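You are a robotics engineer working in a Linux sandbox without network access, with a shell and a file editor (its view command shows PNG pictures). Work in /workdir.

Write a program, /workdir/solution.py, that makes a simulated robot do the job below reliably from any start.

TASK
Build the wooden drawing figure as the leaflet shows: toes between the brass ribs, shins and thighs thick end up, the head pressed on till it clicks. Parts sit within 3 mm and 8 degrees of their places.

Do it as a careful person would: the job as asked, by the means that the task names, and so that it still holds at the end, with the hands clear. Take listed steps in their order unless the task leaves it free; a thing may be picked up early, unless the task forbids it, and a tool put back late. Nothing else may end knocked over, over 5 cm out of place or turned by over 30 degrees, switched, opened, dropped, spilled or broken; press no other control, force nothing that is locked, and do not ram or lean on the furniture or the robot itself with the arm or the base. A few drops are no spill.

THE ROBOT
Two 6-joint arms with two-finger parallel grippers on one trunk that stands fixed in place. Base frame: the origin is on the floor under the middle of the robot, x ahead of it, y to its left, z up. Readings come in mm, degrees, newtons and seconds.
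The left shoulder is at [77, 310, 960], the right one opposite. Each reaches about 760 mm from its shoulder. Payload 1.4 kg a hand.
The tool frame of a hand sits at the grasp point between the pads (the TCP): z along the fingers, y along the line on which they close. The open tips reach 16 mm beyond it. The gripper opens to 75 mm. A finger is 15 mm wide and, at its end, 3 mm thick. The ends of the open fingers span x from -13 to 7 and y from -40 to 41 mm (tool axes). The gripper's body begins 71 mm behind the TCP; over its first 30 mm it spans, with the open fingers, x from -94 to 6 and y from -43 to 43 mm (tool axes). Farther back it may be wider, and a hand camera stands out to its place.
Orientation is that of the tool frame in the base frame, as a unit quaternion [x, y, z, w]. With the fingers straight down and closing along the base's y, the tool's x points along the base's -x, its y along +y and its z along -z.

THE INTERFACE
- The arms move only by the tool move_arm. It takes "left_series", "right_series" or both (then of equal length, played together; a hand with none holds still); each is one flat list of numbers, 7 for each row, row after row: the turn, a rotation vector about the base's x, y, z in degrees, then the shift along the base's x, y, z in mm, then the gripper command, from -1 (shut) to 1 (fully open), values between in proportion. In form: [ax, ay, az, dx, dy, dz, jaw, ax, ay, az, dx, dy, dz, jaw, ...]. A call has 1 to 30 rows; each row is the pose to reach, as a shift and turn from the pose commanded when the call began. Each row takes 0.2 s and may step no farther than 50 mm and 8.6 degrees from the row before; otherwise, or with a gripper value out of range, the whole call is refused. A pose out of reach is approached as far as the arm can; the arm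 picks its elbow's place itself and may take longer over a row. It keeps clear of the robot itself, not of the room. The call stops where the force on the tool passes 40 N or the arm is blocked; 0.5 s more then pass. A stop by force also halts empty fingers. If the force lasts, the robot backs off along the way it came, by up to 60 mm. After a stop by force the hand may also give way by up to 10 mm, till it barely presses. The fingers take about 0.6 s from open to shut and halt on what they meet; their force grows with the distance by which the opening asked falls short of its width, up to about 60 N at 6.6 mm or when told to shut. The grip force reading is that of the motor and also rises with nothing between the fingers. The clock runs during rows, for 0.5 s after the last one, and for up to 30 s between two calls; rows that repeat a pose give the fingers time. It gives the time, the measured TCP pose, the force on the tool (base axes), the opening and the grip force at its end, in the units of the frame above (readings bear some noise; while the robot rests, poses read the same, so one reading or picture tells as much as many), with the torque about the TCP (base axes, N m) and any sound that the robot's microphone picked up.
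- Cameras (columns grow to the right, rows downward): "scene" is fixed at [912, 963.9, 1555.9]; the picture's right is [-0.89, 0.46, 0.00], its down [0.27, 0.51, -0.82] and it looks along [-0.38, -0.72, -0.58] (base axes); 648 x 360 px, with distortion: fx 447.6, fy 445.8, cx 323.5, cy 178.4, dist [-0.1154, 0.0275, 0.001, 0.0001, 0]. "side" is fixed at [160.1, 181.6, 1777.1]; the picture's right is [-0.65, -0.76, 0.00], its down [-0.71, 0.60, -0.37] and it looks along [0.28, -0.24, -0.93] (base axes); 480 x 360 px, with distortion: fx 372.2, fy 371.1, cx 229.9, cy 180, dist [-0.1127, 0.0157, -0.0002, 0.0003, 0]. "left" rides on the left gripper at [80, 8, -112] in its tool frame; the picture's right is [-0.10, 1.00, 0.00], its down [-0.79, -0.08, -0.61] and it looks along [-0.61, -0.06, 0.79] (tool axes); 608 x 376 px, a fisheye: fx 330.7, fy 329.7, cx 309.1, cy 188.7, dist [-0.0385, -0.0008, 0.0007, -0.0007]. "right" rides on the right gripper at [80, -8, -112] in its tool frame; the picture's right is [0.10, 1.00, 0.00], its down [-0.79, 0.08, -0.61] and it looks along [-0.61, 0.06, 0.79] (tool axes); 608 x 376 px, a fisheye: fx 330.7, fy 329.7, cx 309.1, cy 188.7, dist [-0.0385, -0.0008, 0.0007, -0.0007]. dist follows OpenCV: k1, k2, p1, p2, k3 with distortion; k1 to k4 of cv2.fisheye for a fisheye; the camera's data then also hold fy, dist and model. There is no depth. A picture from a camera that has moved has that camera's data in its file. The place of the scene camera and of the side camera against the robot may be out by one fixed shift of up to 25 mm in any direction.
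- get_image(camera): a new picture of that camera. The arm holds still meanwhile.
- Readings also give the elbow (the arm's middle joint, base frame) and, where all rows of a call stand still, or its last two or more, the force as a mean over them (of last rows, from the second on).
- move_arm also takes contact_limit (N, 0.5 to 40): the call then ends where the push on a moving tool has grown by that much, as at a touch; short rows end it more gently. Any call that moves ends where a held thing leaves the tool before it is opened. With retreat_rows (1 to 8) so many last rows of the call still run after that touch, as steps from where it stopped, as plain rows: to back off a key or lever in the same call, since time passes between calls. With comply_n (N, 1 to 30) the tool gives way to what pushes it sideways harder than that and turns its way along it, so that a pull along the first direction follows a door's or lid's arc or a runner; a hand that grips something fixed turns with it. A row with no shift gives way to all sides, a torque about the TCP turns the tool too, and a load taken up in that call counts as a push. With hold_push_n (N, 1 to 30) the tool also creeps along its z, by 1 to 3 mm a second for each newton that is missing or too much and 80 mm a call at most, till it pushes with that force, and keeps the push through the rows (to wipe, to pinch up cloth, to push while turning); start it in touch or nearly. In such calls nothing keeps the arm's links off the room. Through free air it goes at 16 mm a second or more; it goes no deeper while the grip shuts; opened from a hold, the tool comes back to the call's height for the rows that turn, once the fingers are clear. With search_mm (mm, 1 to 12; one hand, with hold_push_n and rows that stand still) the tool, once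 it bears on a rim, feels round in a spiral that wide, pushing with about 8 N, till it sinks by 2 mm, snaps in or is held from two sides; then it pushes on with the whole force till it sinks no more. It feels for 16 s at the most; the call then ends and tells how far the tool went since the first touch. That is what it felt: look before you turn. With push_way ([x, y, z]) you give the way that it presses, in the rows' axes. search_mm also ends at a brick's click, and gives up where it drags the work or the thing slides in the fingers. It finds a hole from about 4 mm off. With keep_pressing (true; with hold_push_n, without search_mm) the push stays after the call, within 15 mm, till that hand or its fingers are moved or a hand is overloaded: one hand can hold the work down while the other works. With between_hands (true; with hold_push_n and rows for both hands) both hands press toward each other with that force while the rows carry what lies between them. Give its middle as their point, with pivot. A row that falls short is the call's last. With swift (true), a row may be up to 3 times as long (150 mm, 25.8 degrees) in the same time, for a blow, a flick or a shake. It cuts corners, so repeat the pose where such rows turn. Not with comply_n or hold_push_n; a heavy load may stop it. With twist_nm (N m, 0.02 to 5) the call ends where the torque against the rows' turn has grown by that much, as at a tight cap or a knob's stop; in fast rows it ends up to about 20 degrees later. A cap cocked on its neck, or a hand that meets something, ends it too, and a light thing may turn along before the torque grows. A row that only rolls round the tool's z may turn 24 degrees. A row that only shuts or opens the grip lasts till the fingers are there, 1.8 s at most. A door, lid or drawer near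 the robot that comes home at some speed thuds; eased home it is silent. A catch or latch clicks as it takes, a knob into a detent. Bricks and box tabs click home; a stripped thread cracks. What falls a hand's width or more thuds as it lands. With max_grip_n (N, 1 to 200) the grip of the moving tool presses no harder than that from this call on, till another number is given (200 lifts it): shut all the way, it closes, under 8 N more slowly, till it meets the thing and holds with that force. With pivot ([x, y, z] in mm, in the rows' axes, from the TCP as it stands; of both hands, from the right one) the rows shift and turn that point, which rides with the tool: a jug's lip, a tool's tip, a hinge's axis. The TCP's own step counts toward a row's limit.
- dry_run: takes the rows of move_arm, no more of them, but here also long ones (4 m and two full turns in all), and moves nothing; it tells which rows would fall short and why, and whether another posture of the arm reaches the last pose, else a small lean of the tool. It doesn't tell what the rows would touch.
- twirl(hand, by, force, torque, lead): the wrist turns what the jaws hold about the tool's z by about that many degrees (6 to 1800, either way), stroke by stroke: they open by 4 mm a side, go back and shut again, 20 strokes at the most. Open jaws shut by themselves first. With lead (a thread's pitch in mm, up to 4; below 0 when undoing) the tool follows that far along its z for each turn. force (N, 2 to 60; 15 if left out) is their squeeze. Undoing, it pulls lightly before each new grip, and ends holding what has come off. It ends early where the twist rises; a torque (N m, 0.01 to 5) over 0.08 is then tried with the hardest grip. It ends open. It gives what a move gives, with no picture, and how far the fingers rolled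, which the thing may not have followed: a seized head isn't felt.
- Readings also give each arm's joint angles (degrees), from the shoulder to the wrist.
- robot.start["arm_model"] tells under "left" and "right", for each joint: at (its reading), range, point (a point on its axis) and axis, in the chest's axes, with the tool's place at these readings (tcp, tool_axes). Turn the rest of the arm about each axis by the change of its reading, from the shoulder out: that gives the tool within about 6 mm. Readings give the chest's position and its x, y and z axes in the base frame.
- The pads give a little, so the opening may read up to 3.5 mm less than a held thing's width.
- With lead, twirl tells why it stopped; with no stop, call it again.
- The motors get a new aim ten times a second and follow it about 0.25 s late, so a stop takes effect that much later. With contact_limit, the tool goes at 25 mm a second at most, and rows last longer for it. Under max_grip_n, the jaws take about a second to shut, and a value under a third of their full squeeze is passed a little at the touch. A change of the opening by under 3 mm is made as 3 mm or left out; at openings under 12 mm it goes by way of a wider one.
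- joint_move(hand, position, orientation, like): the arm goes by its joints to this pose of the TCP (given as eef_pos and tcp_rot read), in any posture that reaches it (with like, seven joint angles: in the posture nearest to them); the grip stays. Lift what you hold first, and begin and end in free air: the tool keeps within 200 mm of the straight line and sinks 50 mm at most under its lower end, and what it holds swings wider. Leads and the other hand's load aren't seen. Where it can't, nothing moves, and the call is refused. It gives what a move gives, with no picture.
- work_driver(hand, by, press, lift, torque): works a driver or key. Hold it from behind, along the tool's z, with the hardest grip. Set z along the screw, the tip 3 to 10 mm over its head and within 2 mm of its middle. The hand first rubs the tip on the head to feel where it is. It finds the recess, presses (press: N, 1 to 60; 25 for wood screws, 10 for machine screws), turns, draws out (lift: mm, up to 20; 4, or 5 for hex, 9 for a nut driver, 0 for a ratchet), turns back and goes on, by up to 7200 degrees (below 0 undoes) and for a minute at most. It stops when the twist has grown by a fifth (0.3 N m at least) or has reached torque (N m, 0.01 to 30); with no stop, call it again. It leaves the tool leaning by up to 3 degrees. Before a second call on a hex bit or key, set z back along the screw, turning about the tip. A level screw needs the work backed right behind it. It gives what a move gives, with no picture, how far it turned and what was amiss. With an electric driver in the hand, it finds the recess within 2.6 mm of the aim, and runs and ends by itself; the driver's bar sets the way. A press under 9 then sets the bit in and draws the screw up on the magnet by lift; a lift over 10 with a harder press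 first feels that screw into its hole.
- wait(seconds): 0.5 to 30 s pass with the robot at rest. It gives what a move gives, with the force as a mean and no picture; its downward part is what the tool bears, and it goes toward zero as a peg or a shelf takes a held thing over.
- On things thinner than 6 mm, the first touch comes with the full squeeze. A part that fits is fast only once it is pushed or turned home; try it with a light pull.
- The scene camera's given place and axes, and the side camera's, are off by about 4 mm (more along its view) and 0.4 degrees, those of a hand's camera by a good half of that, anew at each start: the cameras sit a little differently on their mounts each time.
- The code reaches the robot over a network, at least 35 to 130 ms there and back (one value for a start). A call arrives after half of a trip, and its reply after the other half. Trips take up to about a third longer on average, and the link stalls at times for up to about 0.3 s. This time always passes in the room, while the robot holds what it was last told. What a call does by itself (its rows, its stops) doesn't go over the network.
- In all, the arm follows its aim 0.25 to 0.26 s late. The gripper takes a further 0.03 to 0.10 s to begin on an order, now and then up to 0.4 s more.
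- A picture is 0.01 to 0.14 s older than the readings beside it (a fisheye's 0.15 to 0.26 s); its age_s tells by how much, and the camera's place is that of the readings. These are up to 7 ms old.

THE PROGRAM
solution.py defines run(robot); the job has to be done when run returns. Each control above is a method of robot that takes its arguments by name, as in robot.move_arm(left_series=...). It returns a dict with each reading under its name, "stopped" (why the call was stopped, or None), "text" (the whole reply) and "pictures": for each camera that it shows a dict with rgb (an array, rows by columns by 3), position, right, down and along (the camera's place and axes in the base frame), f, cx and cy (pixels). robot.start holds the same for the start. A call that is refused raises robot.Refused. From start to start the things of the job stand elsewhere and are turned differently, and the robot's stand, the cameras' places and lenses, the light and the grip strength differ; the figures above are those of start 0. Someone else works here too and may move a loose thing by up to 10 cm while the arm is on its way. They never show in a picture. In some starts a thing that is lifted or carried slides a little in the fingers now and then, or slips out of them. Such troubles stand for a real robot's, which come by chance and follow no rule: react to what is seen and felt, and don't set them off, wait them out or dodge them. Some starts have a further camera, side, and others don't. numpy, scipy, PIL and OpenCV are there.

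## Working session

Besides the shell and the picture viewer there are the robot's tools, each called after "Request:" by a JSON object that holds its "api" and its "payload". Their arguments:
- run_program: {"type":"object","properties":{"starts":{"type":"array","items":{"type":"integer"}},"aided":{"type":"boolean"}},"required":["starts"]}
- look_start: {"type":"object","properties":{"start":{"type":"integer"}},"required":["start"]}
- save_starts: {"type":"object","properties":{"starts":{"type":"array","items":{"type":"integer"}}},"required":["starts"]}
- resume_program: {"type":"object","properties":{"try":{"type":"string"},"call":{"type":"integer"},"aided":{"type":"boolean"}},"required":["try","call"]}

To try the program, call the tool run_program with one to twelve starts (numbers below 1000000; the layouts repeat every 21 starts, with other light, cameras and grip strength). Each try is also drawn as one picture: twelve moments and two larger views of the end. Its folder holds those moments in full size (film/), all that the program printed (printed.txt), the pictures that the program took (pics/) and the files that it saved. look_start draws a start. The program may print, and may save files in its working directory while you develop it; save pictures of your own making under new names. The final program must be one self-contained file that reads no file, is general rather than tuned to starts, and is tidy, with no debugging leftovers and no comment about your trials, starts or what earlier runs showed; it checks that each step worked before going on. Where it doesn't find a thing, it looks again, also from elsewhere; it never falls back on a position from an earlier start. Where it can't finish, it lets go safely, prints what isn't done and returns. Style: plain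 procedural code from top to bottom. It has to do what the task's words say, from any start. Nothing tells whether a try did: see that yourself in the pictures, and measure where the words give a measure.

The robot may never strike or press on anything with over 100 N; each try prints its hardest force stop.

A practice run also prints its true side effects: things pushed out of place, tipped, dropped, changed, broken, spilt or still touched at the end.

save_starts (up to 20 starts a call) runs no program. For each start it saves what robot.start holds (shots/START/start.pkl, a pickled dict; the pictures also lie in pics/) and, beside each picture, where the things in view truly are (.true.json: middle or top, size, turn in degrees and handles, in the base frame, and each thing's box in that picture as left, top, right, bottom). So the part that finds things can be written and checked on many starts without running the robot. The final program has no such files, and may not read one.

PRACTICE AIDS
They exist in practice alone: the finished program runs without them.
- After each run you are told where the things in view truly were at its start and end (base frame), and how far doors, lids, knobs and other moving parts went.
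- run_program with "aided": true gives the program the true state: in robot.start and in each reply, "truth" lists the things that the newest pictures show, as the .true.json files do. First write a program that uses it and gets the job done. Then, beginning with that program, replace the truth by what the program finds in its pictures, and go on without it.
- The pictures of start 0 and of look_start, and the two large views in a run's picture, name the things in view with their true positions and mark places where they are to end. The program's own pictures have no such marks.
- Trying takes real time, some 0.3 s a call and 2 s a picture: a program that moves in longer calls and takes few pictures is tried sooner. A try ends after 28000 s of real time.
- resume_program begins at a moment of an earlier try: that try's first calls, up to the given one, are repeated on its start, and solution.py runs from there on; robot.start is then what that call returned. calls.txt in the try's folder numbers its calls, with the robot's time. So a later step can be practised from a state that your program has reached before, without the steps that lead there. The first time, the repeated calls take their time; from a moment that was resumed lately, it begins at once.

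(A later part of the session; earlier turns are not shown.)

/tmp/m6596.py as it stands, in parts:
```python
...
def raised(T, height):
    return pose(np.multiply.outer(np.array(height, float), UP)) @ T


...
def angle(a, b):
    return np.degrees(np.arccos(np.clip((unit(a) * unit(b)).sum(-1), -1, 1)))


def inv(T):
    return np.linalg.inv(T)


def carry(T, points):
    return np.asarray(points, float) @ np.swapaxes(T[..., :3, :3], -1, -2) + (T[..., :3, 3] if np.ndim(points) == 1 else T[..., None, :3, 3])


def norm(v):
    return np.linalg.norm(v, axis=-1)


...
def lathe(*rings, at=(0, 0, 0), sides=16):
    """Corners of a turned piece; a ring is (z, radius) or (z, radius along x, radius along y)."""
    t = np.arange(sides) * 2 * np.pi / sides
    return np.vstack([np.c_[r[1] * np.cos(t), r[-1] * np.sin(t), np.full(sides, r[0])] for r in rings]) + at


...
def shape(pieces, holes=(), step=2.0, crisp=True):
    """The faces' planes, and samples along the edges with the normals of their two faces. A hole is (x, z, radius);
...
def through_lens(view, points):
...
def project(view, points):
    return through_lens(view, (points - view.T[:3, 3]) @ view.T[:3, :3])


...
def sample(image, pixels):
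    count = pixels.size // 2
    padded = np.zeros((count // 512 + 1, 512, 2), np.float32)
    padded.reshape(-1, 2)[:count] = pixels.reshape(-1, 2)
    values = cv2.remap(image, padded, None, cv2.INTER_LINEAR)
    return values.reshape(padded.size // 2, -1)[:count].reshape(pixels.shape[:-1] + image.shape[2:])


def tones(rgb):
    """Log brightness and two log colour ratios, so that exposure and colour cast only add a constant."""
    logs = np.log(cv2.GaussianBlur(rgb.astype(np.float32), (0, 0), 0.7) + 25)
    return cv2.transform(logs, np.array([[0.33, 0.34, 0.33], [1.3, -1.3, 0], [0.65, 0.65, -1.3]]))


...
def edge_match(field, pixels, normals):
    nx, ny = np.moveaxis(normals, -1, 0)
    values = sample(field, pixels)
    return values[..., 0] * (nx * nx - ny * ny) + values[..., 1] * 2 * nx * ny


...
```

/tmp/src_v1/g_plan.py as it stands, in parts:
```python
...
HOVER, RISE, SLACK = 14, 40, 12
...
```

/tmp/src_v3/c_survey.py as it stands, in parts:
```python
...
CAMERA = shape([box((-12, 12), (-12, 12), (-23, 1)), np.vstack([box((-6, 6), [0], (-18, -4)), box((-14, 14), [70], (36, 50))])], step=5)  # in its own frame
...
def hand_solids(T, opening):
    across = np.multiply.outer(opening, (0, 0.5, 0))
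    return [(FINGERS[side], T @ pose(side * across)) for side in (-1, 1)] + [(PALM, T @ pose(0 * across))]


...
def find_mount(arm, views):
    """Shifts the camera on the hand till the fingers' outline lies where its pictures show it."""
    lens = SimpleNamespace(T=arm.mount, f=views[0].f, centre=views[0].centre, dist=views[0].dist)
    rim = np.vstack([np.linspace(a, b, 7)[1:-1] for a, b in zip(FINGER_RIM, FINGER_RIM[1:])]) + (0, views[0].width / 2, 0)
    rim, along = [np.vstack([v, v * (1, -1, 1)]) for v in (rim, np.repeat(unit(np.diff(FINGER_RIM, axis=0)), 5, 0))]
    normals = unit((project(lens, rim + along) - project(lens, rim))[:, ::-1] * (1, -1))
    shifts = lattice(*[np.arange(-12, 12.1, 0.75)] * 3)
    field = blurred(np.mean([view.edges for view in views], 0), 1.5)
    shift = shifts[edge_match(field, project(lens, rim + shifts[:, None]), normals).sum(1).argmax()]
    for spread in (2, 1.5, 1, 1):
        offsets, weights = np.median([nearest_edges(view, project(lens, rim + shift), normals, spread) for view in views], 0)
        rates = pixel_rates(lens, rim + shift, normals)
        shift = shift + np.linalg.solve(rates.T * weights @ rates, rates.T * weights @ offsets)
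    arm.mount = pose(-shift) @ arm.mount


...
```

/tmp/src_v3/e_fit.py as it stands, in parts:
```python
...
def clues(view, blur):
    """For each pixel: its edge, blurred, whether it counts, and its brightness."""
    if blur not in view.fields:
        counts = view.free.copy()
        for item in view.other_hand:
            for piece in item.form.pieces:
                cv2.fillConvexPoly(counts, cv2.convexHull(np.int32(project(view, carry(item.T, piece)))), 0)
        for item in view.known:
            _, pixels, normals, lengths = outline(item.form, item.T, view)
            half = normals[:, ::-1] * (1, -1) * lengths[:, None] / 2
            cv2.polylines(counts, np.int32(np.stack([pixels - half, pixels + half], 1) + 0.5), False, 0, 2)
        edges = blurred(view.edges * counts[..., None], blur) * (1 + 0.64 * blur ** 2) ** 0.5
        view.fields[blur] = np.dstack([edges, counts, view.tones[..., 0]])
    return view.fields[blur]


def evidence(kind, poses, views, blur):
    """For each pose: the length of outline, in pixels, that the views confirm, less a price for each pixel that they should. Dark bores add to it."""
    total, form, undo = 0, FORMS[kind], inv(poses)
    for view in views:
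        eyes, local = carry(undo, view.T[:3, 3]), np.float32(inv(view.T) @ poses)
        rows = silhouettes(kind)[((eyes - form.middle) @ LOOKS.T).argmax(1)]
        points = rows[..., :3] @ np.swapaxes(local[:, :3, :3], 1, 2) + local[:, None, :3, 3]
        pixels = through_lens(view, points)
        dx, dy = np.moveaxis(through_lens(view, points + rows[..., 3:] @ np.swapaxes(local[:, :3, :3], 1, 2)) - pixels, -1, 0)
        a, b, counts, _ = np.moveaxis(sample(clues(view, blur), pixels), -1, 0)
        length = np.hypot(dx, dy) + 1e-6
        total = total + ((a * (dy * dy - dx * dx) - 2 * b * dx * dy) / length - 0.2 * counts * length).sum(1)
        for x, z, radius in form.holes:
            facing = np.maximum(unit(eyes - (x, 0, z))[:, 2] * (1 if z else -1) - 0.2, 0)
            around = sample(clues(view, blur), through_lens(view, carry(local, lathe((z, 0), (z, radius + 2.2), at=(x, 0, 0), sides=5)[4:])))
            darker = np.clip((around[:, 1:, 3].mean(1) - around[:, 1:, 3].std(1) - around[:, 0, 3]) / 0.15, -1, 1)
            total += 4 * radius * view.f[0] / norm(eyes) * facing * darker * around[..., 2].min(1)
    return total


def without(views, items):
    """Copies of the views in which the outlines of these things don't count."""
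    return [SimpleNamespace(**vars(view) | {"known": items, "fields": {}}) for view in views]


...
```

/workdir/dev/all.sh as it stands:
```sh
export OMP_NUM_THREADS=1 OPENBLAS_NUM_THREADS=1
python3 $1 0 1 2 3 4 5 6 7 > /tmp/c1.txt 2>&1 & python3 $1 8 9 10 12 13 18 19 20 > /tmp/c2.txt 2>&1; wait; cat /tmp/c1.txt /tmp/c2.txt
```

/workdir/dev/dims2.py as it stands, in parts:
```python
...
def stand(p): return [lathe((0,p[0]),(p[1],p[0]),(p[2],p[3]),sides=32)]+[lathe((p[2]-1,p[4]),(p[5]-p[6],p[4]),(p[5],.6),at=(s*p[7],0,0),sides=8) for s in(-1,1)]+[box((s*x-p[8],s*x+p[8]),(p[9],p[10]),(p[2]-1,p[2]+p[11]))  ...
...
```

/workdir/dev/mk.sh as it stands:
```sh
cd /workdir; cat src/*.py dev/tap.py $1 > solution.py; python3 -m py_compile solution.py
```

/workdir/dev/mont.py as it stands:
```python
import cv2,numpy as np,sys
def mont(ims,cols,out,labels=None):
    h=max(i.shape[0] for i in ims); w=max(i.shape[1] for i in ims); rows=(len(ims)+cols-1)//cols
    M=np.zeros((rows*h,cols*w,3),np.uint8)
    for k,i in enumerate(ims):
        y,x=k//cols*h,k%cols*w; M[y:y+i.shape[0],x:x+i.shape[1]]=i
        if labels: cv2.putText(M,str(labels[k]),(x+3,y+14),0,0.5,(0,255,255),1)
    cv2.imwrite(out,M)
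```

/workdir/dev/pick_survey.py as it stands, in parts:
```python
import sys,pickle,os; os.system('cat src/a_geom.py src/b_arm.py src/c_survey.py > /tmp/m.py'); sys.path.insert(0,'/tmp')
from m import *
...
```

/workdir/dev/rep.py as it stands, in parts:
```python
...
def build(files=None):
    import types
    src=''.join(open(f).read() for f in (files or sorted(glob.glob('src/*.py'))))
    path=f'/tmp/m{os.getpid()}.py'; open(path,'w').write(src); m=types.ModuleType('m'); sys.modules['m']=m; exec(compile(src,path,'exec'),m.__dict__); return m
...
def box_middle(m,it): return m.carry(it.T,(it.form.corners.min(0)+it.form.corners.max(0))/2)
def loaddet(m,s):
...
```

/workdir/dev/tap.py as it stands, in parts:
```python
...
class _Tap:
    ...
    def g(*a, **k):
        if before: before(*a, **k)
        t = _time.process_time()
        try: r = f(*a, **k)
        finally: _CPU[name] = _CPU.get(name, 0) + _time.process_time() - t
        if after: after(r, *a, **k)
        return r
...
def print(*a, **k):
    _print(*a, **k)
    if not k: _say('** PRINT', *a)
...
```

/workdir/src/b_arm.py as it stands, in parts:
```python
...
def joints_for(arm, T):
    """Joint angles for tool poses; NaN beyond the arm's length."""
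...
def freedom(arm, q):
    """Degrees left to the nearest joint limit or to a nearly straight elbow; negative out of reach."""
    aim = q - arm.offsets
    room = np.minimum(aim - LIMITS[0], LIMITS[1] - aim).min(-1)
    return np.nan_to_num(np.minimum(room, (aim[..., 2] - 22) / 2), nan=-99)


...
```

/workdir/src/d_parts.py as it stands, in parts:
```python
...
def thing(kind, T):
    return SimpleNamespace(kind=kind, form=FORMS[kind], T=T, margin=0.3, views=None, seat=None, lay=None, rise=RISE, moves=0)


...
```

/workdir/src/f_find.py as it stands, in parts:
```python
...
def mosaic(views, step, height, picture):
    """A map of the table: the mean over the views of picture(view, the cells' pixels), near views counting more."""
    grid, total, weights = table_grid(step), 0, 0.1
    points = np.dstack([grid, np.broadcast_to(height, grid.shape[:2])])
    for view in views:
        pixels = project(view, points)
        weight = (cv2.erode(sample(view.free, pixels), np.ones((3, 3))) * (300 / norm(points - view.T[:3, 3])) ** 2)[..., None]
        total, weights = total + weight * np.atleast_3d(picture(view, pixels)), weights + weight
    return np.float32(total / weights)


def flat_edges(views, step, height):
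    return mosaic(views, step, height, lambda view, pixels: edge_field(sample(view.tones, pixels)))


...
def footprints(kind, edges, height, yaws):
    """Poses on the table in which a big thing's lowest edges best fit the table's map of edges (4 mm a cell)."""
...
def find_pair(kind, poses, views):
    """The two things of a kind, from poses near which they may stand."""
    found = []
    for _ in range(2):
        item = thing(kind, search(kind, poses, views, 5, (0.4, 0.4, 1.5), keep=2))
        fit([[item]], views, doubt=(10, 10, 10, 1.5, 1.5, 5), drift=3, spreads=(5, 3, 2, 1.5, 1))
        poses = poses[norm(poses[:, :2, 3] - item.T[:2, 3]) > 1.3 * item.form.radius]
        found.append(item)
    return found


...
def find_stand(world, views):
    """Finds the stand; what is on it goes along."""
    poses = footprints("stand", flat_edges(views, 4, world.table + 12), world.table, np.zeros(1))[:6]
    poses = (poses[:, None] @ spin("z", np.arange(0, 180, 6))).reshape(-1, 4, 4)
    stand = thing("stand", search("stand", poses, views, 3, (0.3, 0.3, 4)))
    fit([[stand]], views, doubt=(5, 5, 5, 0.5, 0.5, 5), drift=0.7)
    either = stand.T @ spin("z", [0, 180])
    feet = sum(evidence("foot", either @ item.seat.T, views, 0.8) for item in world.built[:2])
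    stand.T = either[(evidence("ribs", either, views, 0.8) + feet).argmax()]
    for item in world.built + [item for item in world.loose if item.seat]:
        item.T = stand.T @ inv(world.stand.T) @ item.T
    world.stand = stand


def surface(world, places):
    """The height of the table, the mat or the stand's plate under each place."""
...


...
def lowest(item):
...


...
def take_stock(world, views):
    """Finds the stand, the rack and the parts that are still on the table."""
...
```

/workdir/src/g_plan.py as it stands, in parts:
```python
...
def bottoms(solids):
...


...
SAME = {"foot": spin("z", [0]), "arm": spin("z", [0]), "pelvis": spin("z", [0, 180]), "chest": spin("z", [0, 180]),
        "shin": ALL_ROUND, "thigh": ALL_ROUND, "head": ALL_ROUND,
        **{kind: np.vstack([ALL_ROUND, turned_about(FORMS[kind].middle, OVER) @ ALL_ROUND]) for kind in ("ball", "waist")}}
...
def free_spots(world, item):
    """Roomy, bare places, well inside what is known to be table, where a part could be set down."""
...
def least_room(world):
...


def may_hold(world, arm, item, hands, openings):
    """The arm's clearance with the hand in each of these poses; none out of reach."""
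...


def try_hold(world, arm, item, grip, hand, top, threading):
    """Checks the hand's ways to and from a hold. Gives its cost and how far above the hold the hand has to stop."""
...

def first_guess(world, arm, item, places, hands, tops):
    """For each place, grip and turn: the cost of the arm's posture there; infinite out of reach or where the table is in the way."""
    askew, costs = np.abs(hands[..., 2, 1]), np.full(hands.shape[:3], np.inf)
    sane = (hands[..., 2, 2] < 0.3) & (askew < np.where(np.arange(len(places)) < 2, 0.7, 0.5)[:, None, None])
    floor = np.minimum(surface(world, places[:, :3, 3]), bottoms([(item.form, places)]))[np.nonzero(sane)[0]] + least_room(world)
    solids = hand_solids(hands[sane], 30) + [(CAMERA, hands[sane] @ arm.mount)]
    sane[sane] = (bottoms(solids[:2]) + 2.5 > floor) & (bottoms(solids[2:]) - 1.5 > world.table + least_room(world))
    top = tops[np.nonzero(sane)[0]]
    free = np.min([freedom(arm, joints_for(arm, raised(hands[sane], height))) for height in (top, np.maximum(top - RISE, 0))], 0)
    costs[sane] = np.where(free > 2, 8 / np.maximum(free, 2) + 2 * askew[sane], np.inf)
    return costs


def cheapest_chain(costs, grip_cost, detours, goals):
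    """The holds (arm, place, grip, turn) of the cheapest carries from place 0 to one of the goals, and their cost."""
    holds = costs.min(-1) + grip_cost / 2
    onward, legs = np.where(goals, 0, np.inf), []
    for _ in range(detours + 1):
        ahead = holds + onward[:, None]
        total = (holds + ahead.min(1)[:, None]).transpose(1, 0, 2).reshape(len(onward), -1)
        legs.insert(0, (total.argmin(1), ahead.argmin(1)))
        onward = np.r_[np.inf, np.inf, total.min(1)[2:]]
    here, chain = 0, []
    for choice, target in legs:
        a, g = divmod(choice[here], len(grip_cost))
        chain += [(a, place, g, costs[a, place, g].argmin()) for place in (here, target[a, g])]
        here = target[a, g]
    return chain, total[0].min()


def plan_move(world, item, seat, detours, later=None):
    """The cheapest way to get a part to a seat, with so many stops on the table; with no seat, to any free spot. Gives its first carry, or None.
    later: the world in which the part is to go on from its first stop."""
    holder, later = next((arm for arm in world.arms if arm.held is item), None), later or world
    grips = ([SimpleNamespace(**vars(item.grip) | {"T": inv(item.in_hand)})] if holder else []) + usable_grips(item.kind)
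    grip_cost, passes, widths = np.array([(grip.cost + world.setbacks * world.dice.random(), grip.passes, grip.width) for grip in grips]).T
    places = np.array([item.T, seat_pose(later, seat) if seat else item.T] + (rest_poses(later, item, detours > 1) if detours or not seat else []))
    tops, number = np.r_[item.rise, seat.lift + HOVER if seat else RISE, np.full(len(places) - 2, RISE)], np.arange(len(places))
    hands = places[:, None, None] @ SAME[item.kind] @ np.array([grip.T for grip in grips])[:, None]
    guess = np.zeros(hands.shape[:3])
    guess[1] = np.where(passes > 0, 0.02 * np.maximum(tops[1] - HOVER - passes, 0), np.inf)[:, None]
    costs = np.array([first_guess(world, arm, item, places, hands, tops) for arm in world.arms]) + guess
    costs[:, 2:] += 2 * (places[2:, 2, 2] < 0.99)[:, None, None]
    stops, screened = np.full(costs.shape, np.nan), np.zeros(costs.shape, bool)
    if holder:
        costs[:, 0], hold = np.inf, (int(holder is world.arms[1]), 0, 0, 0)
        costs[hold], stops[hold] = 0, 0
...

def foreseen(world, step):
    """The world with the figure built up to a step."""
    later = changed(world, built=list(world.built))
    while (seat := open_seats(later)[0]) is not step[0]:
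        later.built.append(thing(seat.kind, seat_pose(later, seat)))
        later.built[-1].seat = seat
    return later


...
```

```bash
cd /workdir; cat > dev/det2.py <<'E'
from rep import *
from types import SimpleNamespace as NS
m=build(); fp=m.find_parts; ALL=[]
def keep(*a):
    r=fp(*a); ALL[:]=r; return r
m.find_parts=keep
for s in map(int,sys.argv[1:]):
    arms,views,w,C,TT=loaddet(m,s); t=time.time()
    w.arms=arms; w.fixed=[]; w.built=[]; w.loose=[]; w.vacated=[]; w.refuted=[]; w.setbacks=0; w.dice=np.random.default_rng(0)
    for a in arms: a.held=None
    m.take_stock(w,views); line=''
    for it in w.loose:
        x=min(TT,key=lambda x:m.norm((x.c-box_middle(m,it))[:2])); d=m.norm((x.c-box_middle(m,it))[:2]); tilt=m.angle(it.T[:3,2],m.UP)
        if it.kind in('ball','waist'): tilt=min(tilt,180-tilt)
        if it.kind=='head': line+=f' head{it.score:.0f}'
        elif d>7 or x.kind!=it.kind: line+=f' !!{it.kind}{getattr(it,"score",0):.0f}({x.kind} {d:.0f})'
        elif abs(tilt-min(x.tilt,180-x.tilt if it.kind in('ball','waist') else 999))>15: line+=f' {it.kind}(T{tilt:.0f}/{x.tilt})'
    used=[id(i) for i in w.loose]
    print(s,'t%.0f'%(time.time()-t),len(w.loose),'min %.0f'%min(getattr(i,'score',99) for i in w.loose),line,'| others',[(i.kind,round(i.score)) for i in ALL if id(i) not in used][:4],'spots',[len(m.free_spots(w,i)) for i in w.loose if i.kind in('arm','head')][1:],flush=True)
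    pickle.dump(w.marks,open(f'dev/marks{s}.pkl','wb'))
E
sh dev/all.sh dev/det2.py
```

```text
0 t20 16 min 4  head22 | others [('rack', 92), ('holder', 11), ('foot', 3), ('foot', 1)] spots [7, 8]
1 t18 16 min 4  head22 | others [('rack', 101), ('foot', 3), ('shin', 3), ('ball', 0)] spots [7, 8]
2 t18 16 min 7  head17 | others [('rack', 104)] spots [5, 6]
3 t18 16 min 8  head22 | others [('rack', 105), ('pelvis', 5), ('foot', 3), ('foot', 2)] spots [7, 8]
4 t18 16 min 5  ball(T79/122) foot(T21/39) head24 | others [('rack', 89), ('shin', 3), ('pelvis', 2), ('foot', 1)] spots [5, 7]
5 t19 16 min 10  head25 | others [('rack', 106), ('pelvis', 10), ('foot', 3), ('foot', 2)] spots [6, 8]
6 t19 16 min 8  ball(T17/0) head21 | others [('rack', 105), ('foot', 6), ('foot', 6), ('shin', 4)] spots [7, 8]
7 t20 16 min 11  head23 | others [('rack', 110), ('half rack', 11), ('pelvis', 1)] spots [5, 8]
8 t20 16 min 8  foot(T22/43) head27 | others [('rack', 127), ('rack', 12), ('pelvis', 8), ('foot', 2)] spots [6, 8]
9 t18 16 min 5  head23 | others [('rack', 76), ('pelvis', 14), ('pelvis', 11), ('foot', 4)] spots [6, 6]
10 t18 16 min 3  ball(T89/0) head19 | others [('rack', 118), ('holder', 9), ('foot', 5), ('foot', 3)] spots [7, 8]
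12 t18 16 min 6  ball(T80/122) head24 | others [('rack', 105), ('foot', 3), ('pelvis', 2), ('shin', 0)] spots [7, 7]
13 t18 16 min 4  ball(T70/0) head28 | others [('rack', 107), ('pelvis', 13), ('holder', 12), ('pelvis', 12)] spots [6, 7]
18 t18 16 min 7  head16 | others [('rack', 97), ('pelvis', 8), ('foot', 1), ('ball', 1)] spots [5, 7]
19 t18 16 min 5  ball(T76/0) head19 | others [('rack', 126), ('pelvis', 7), ('pelvis', 4), ('foot', 4)] spots [7, 7]
20 t19 16 min 8  ball(T87/0) head16 | others [('rack', 100), ('foot', 5), ('pelvis', 3), ('pelvis', 3)] spots [6, 8]
```

```bash
cd /workdir; sed -i 's/w.vacated=\[\]$/w.vacated=[]; w.marks=pickle.load(open(f"dev\/marks{s}.pkl","rb"))/' dev/rep.py; sh dev/mk.sh; python3 -m pyflakes solution.py 2>&1 | head; python3 dev/plan1.py 1 13
```

```text
python3.13: No module named pyflakes
1  foot:l 32>54 f92 c13 w45 | foot+:l 30 c4 w18 | ball+:l 41 c12 | AHEAD waist+:r -8 c13 | head:r 27>-78 c5 | 17s
13  foot:l 36 f96 c5 w18 | foot+:l 0 c5 w18 | AHEAD head+:l 42>-42 c5 | chest:r 66 c5 w12 | 10s
```

Request:
{"api": "run_program", "payload": {"starts": [0,2,5,7,11,14]}}

```text
start 0: the simulator could not run this start; take another

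start 2: the simulator could not run this start; take another

start 5: the simulator could not run this start; take another

start 7: the simulator could not run this start; take another

start 11: the simulator could not run this start; take another

start 14: the program did not end by itself; ended at 133 s after 88 calls; force stops 0; side effects: none; picture: runs/028_start14/film.png
truly, at the start (base frame, mm): figure stand middle [467.0, 22.0, 817.0], turned -89.0 degrees; wooden foot middle [434.0, 377.0, 747.0], turned 114.0 degrees; wooden foot middle [601.0, 117.0, 738.0], turned 4.0 degrees; wooden shin middle [410.0, 235.0, 759.0], turned -90.0 degrees; wooden shin middle [480.0, 355.0, 759.0], turned -90.0 degrees; small joint ball middle [332.0, 259.0, 736.0], turned 117.0 degrees; small joint ball middle [381.0, 388.0, 745.0], turned 99.0 degrees; wooden thigh middle [537.0, 237.0, 766.0], turned -11.0 degrees; wooden thigh middle [410.0, 295.0, 766.0], turned -90.0 degrees; small joint ball middle [328.0, 159.0, 736.0], turned 113.0 degrees; small joint ball middle [340.0, 61.0, 736.0], turned -128.0 degrees; wooden pelvis middle [331.0, -196.0, 781.0], turned -146.0 degrees; large waist ball middle [584.0, -438.0, 738.0], turned -104.0 degrees; wooden chest middle [463.0, -428.0, 759.0], turned -164.0 degrees; wooden arm middle [540.0, -282.0, 811.0], turned -90.0 degrees; wooden arm middle [540.0, -228.0, 811.0], turned 90.0 degrees
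truly, at the end (base frame, mm): figure stand middle [467.0, 22.0, 817.0], turned -89.0 degrees; wooden foot middle [434.0, 377.0, 747.0], turned 114.0 degrees; wooden foot middle [601.0, 117.0, 738.0], turned 4.0 degrees; wooden shin middle [410.0, 235.0, 759.0], turned -90.0 degrees; wooden shin middle [480.0, 355.0, 759.0], turned -90.0 degrees; small joint ball middle [332.0, 259.0, 736.0], turned 117.0 degrees; small joint ball middle [381.0, 388.0, 745.0], turned 99.0 degrees; wooden thigh middle [537.0, 237.0, 766.0], turned -11.0 degrees; wooden thigh middle [410.0, 295.0, 766.0], turned -90.0 degrees; small joint ball middle [328.0, 159.0, 736.0], turned 113.0 degrees; small joint ball middle [340.0, 61.0, 736.0], turned -128.0 degrees; wooden pelvis middle [331.0, -196.0, 781.0], turned -146.0 degrees; large waist ball middle [584.0, -438.0, 738.0], turned -104.0 degrees; wooden chest middle [463.0, -428.0, 759.0], turned -164.0 degrees; wooden arm middle [540.0, -282.0, 811.0], turned -90.0 degrees; wooden arm middle [540.0, -228.0, 811.0], turned 90.0 degrees
```

```bash
cd /workdir; free -m; ls -d runs/028*; for d in runs/028*; do echo == $d; ls $d | head -20 | tr '\n' ' '; tail -3 $d/printed.txt 2>/dev/null; tail -3 $d/trace.txt 2>/dev/null; tail -2 $d/calls.txt 2>/dev/null; done; dmesg 2>/dev/null | tail -8; cat /sys/fs/cgroup/memory.events 2>/dev/null; ps aux --sort=-rss | head -5 | cut -c1-200
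```

```text
               total        used        free      shared  buff/cache   available
Mem:            3984         295        3771          13          83        3689
Swap:              0           0           0
runs/028_start0
runs/028_start11
runs/028_start14
runs/028_start2
runs/028_start5
runs/028_start7
== runs/028_start0
pics printed.txt solution.py trace.txt == runs/028_start11
pics printed.txt solution.py trace.txt == runs/028_start14
calls.txt film film.png pics printed.txt solution.py trace.txt 87 129.6 s get_image
88 132.8 s move_arm
== runs/028_start2
pics printed.txt solution.py trace.txt == runs/028_start5
pics printed.txt solution.py trace.txt == runs/028_start7
pics printed.txt solution.py trace.txt USER       PID %CPU %MEM    VSZ   RSS TTY      STAT START   TIME COMMAND
root         1  0.3  0.3  65972 13672 ?        S<Ll 16:36   1:03 /process_api --firecracker-init --addr 0.0.0.0:2024 --max-ws-buffer-size 32768 --block-local-connections --log-vsock-port 5002 --contro
agent    10920  0.0  0.1   7112  4232 ?        R    22:10   0:00 ps aux --sort=-rss
agent    10922  0.0  0.0   7696  3372 ?        S    22:10   0:00 cut -c1-200
```

```bash
cd /workdir; python3 - <<'E'
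s=open('src/e_fit.py').read()
s=s.replace('''    """For each pixel: its edge, blurred, whether it counts, and its brightness."""
    if blur not in view.fields:''','''    """For each pixel, in thousandths: its edge, blurred, whether it counts, and its brightness."""
    if blur not in view.fields:''')
s=s.replace("view.fields[blur] = np.dstack([edges, counts, view.tones[..., 0]])","view.fields[blur] = np.int16(1000 * np.dstack([edges, counts, view.tones[..., 0]]))")
s=s.replace("np.moveaxis(sample(clues(view, blur), pixels), -1, 0)","np.moveaxis(sample(clues(view, blur), pixels) * np.float32(0.001), -1, 0)")
s=s.replace("lathe((z, 0), (z, radius + 2.2), at=(x, 0, 0), sides=5)[4:])))","lathe((z, 0), (z, radius + 2.2), at=(x, 0, 0), sides=5)[4:]))) / 1000")
open('src/e_fit.py','w').write(s)
s=open('src/f_find.py').read()
s=s.replace('''    """The two things of a kind, from poses near which they may stand."""
    found = []''','''    """The two things of a kind, from poses near which they may stand."""
    views, found = without(views, []), []''')
s=s.replace('''    poses = footprints("stand", flat_edges(views, 4, world.table + 12), world.table, np.zeros(1))[:6]
''','''    views, poses = without(views, []), footprints("stand", flat_edges(views, 4, world.table + 12), world.table, np.zeros(1))[:6]
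''')
s=s.replace("    points = np.dstack([grid, np.broadcast_to(height, grid.shape[:2])])\n    for view in views:\n        pixels = project(view, points)\n        weight = (cv2.erode(sample(view.free, pixels), np.ones((3, 3))) * (300 / norm(points - view.T[:3, 3])) ** 2)[..., None]",
"    points = np.dstack([grid, np.broadcast_to(height, grid.shape[:2])])\n    for view in views:\n        local = np.float32(carry(inv(view.T), points))\n        pixels = through_lens(view, local)\n        weight = (cv2.erode(sample(view.free, pixels), np.ones((3, 3))) * (300 / norm(local)) ** 2)[..., None]")
open('src/f_find.py','w').write(s)
E
cat >> dev/mem.py <<'E'
E
python3 - <<'E'
s=open('/workdir/dev/mem.py').read()
s=s.replace("def wrap(n):","import tracemalloc\nif len(sys.argv)>2: tracemalloc.start()\nPK={}\ndef wrap2(n):\n    f=getattr(m,n)\n    def g(*a,**k):\n        b=tracemalloc.get_traced_memory()[0]; tracemalloc.reset_peak(); r=f(*a,**k); PK[n]=max(PK.get(n,0),(tracemalloc.get_traced_memory()[1]-b)>>20); return r\n    setattr(m,n,g)\nfor n in ('matches','evidence','overlap','surface','footprints','silhouettes','first_guess','cheapest_chain','may_hold','free_spots','mosaic'): wrap2(n)\ndef wrap(n):")
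s+="print(PK)\n"
open('/workdir/dev/mem.py','w').write(s)
E
python3 dev/mem.py 021_start5 t
```

```text
built 112
survey rss 304 peak 304 2.9s
landmarks rss 367 peak 603 5.5s
calibrate rss 368 peak 603 10.7s
level rss 345 peak 603 4.4s
find_leaflets rss 345 peak 603 1.9s
find_stand rss 345 peak 603 0.9s
standing_out rss 372 peak 603 1.1s
find_parts rss 505 peak 603 46.7s
after 505
plan_move rss 506 peak 603 3.6s
plan_move rss 723 peak 1128 9.2s
{'matches': 19, 'mosaic': 44, 'footprints': 61, 'silhouettes': 13, 'evidence': 56, 'surface': 48, 'overlap': 9, 'free_spots': 1, 'first_guess': 445, 'cheapest_chain': 15, 'may_hold': 28}
```

```bash
cd /workdir; python3 - <<'E'
s=open('src/c_survey.py').read()
s=s.replace("shift = shifts[edge_match(field, project(lens, rim + shifts[:, None]), normals).sum(1).argmax()]",
"shift = shifts[np.argmax([edge_match(field, project(lens, rim + some), normals).sum(1) for some in np.split(shifts[:, None], 33)])]")
open('src/c_survey.py','w').write(s)
s=open('src/g_plan.py').read()
a=s.index("def first_guess"); b=s.index("def cheapest_chain")
s=s[:a]+'''def first_guess(world, arm, item, place, in_part, top, most_askew):
    """For each of these hand poses on a part at a place: the cost of the arm's posture; infinite out of reach or where the table is in the way."""
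    upward, costs = place[2] @ in_part, np.full(in_part.shape[:2], np.inf)
    sane = (upward[..., 2] < 0.3) & (np.abs(upward[..., 1]) < most_askew)
    hands, floor = place @ in_part[sane], min(surface(world, place[:3, 3]), lowest(thing(item.kind, place))) + least_room(world)
    solids = hand_solids(hands, 30) + [(CAMERA, hands @ arm.mount)]
    clear = (bottoms(solids[:2]) + 2.5 > floor) & (bottoms(solids[2:]) - 1.5 > world.table + least_room(world))
    sane[sane], hands = clear, hands[clear]
    free = np.min([freedom(arm, joints_for(arm, raised(hands, height))) for height in (top, max(top - RISE, 0))], 0)
    costs[sane] = np.where(free > 2, 8 / np.maximum(free, 2) + 2 * np.abs(hands[:, 2, 1]), np.inf)
    return costs


'''+s[b:]
a=s.index("    hands = places[:, None, None] @ SAME"); b=s.index("def foreseen")
s=s[:a]+'''    in_part = SAME[item.kind] @ np.array([grip.T for grip in grips])[:, None]
    costs = np.float32([[first_guess(world, arm, item, place, in_part, top, 0.7 if n < 2 else 0.5) for n, place, top in zip(number, places, tops)] for arm in world.arms])
    early_stop = np.where(passes > 0, 0.02 * np.maximum(tops[1] - HOVER - passes, 0), np.inf)
    costs[:, 1] += early_stop[:, None]
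    costs[:, 2:] += 2 * (places[2:, 2, 2] < 0.99)[:, None, None]
    stops, screened = np.full_like(costs, np.nan), np.zeros(costs.shape, bool)
    if holder:
        costs[:, 0], hold = np.inf, (int(holder is world.arms[1]), 0, 0, 0)
        costs[hold], stops[hold] = 0, 0
    for tried in range(600):
        chain, cost = cheapest_chain(np.where(np.isnan(stops), costs + 0.01 * tried, costs), grip_cost, detours, number == 1 if seat else number > 1)
        if not np.isfinite(cost):
            break
        hold = next((hold for hold in chain if np.isnan(stops[hold])), None)
        if hold is None:
            start, end = [places[place] @ in_part[g, t] for _, place, g, t in chain[:2]]
            return SimpleNamespace(arm=world.arms[chain[0][0]], item=item, seat=None if detours else seat, grip=grips[chain[0][2]], cost=cost,
                                   start=start, end=end, stop=stops[chain[1]])
        a, place, g, t = hold
        scene, arm = later if place else world, world.arms[a]
        extra, stops[hold] = try_hold(scene, arm, item, grips[g], places[place] @ in_part[g, t], tops[place], place == 1)
        costs[hold] += max(extra - (early_stop[g] if place == 1 else 0), 0)
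        if extra == np.inf:
            rivals = np.where(screened[a, place], np.inf, costs[a, place] + grip_cost[:, None])
            g, t = np.nonzero(rivals < np.sort(rivals, None)[100])
            highest_stop = max(tops[1] - HOVER - 30, 0) * (place == 1)
            blocked = may_hold(scene, arm, item, raised(places[place], highest_stop) @ in_part[g, t], widths[g] + SLACK) == 0
            screened[a, place, g, t], costs[a, place, g[blocked], t[blocked]] = True, np.inf
    return None


'''+s[b:]
open('src/g_plan.py','w').write(s)
E
python3 dev/mem.py 021_start5 | tr '\n' ';'; sh dev/all.sh dev/plan1.py | cut -c1-230
```

```text
built 112;survey rss 272 peak 272 2.0s;landmarks rss 335 peak 335 5.3s;calibrate rss 336 peak 336 7.2s;level rss 297 peak 448 3.2s;find_leaflets rss 297 peak 448 1.3s;find_stand rss 297 peak 448 0.7s;standing_out rss 297 peak 479 1.0s;find_parts rss 474 peak 479 28.2s;after 474;plan_move rss 474 peak 479 2.7s;plan_move rss 476 peak 479 7.6s;{'matches': 0, 'mosaic': 0, 'footprints': 0, 'silhouettes': 0, 'evidence': 0, 'surface': 0, 'overlap': 0, 'free_spots': 0, 'first_guess': 0, 'cheapest_chain': 0, 'may_hold': 0};0  foot:l 48 f84 c5 w18 | foot:r 16>30 f100 c14 w45 | 14s
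1  foot:l 32>54 f92 c13 w45 | foot+:l 30 c4 w18 | ball+:l 41 c12 | AHEAD waist+:r -8 c13 | head:r 27>-78 c5 | 14s
2  foot:r 48 f92 c5 w18 | foot+:l 42 c5 w18 | 9s
3  foot:l 48 f108 c13 w17 | foot+:l 0 c5 w18 | 12s
4  foot:r 12 f108 c5 w18 | foot:r -22>-6 f108 c10 w18 | 11s
5  foot:r 48 f84 c4 w18 | foot:r 48 f84 c4 w18 | chest:r 60 c5 w12 | arm:r 74 c6 w13 | 6s
6  foot:r 48 f84 c4 w18 | foot+:l 0 c5 w18 | chest:r 24 c5 w12 | 9s
7  foot+:l 6 c6 w18 | foot+:l 30 c7 w18 | arm:r 74 c6 w13 | arm:r 75 c6 w13 | 10s
8  foot:r -30 f8 c5 w18 | foot+:l 22>6 c5 w18 | AHEAD chest+:r 3 c14 w58 | chest:l -7>84 c5 w12 | 17s
9  foot:l 48 f36 c10 w17 | foot+:l 24 c4 w18 | chest:r 60 c5 w12 | 9s
10  foot:l 48 f92 c5 w18 | foot:l 48 f108 c11 w17 | AHEAD head+:r 7 c6 | 8s
12  foot:l 48 f92 c5 w18 | foot:l 48 f92 c5 w18 | pelvis+:r 43>-54 c3 w5 | arm:r 69 c6 w13 | 8s
13  foot:l 36 f96 c5 w18 | foot+:l 0 c5 w18 | AHEAD head+:l 42>-42 c5 | chest:r 66 c5 w12 | 11s
18  foot:l 48 f92 c5 w18 | foot:l 48 f96 c5 w18 | AHEAD waist+:r -12 c4 | chest:l 66 c5 w12 | head:l 27>-72 c5 | 9s
19  foot:l -12 f112 c6 w18 | foot+:l 0 c5 w18 | ball:FAIL | pelvis+:l 60 w5 | arm:r 74 c6 w13 | arm:r 74 c6 w13 | head:l 55>-30 c5 | 10s
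20  foot:l 49>60 f4 c3 w18 | foot:FAIL | chest:r 60 c5 w12 | arm:l 78 c5 w13 | head:r 24>-66 c5 | 10s
```

```bash
cd /workdir; ls; wc -l src/*.py dev/tap.py; cat dev/mk.sh; free -m
```

```text
__pycache__
cases
dev
pics
runs
shots
solution.py
src
start0
tab.py
tab2.py
trace.txt
  245 src/a_geom.py
  161 src/b_arm.py
  168 src/c_survey.py
   95 src/d_parts.py
  152 src/e_fit.py
  184 src/f_find.py
  278 src/g_plan.py
  165 src/h_look.py
  323 src/i_work.py
  104 dev/tap.py
 1875 total
cd /workdir; cat src/*.py dev/tap.py $1 > solution.py; python3 -m py_compile solution.py
               total        used        free      shared  buff/cache   available
Mem:            3984         343        3228          13         637        3641
Swap:              0           0           0
```

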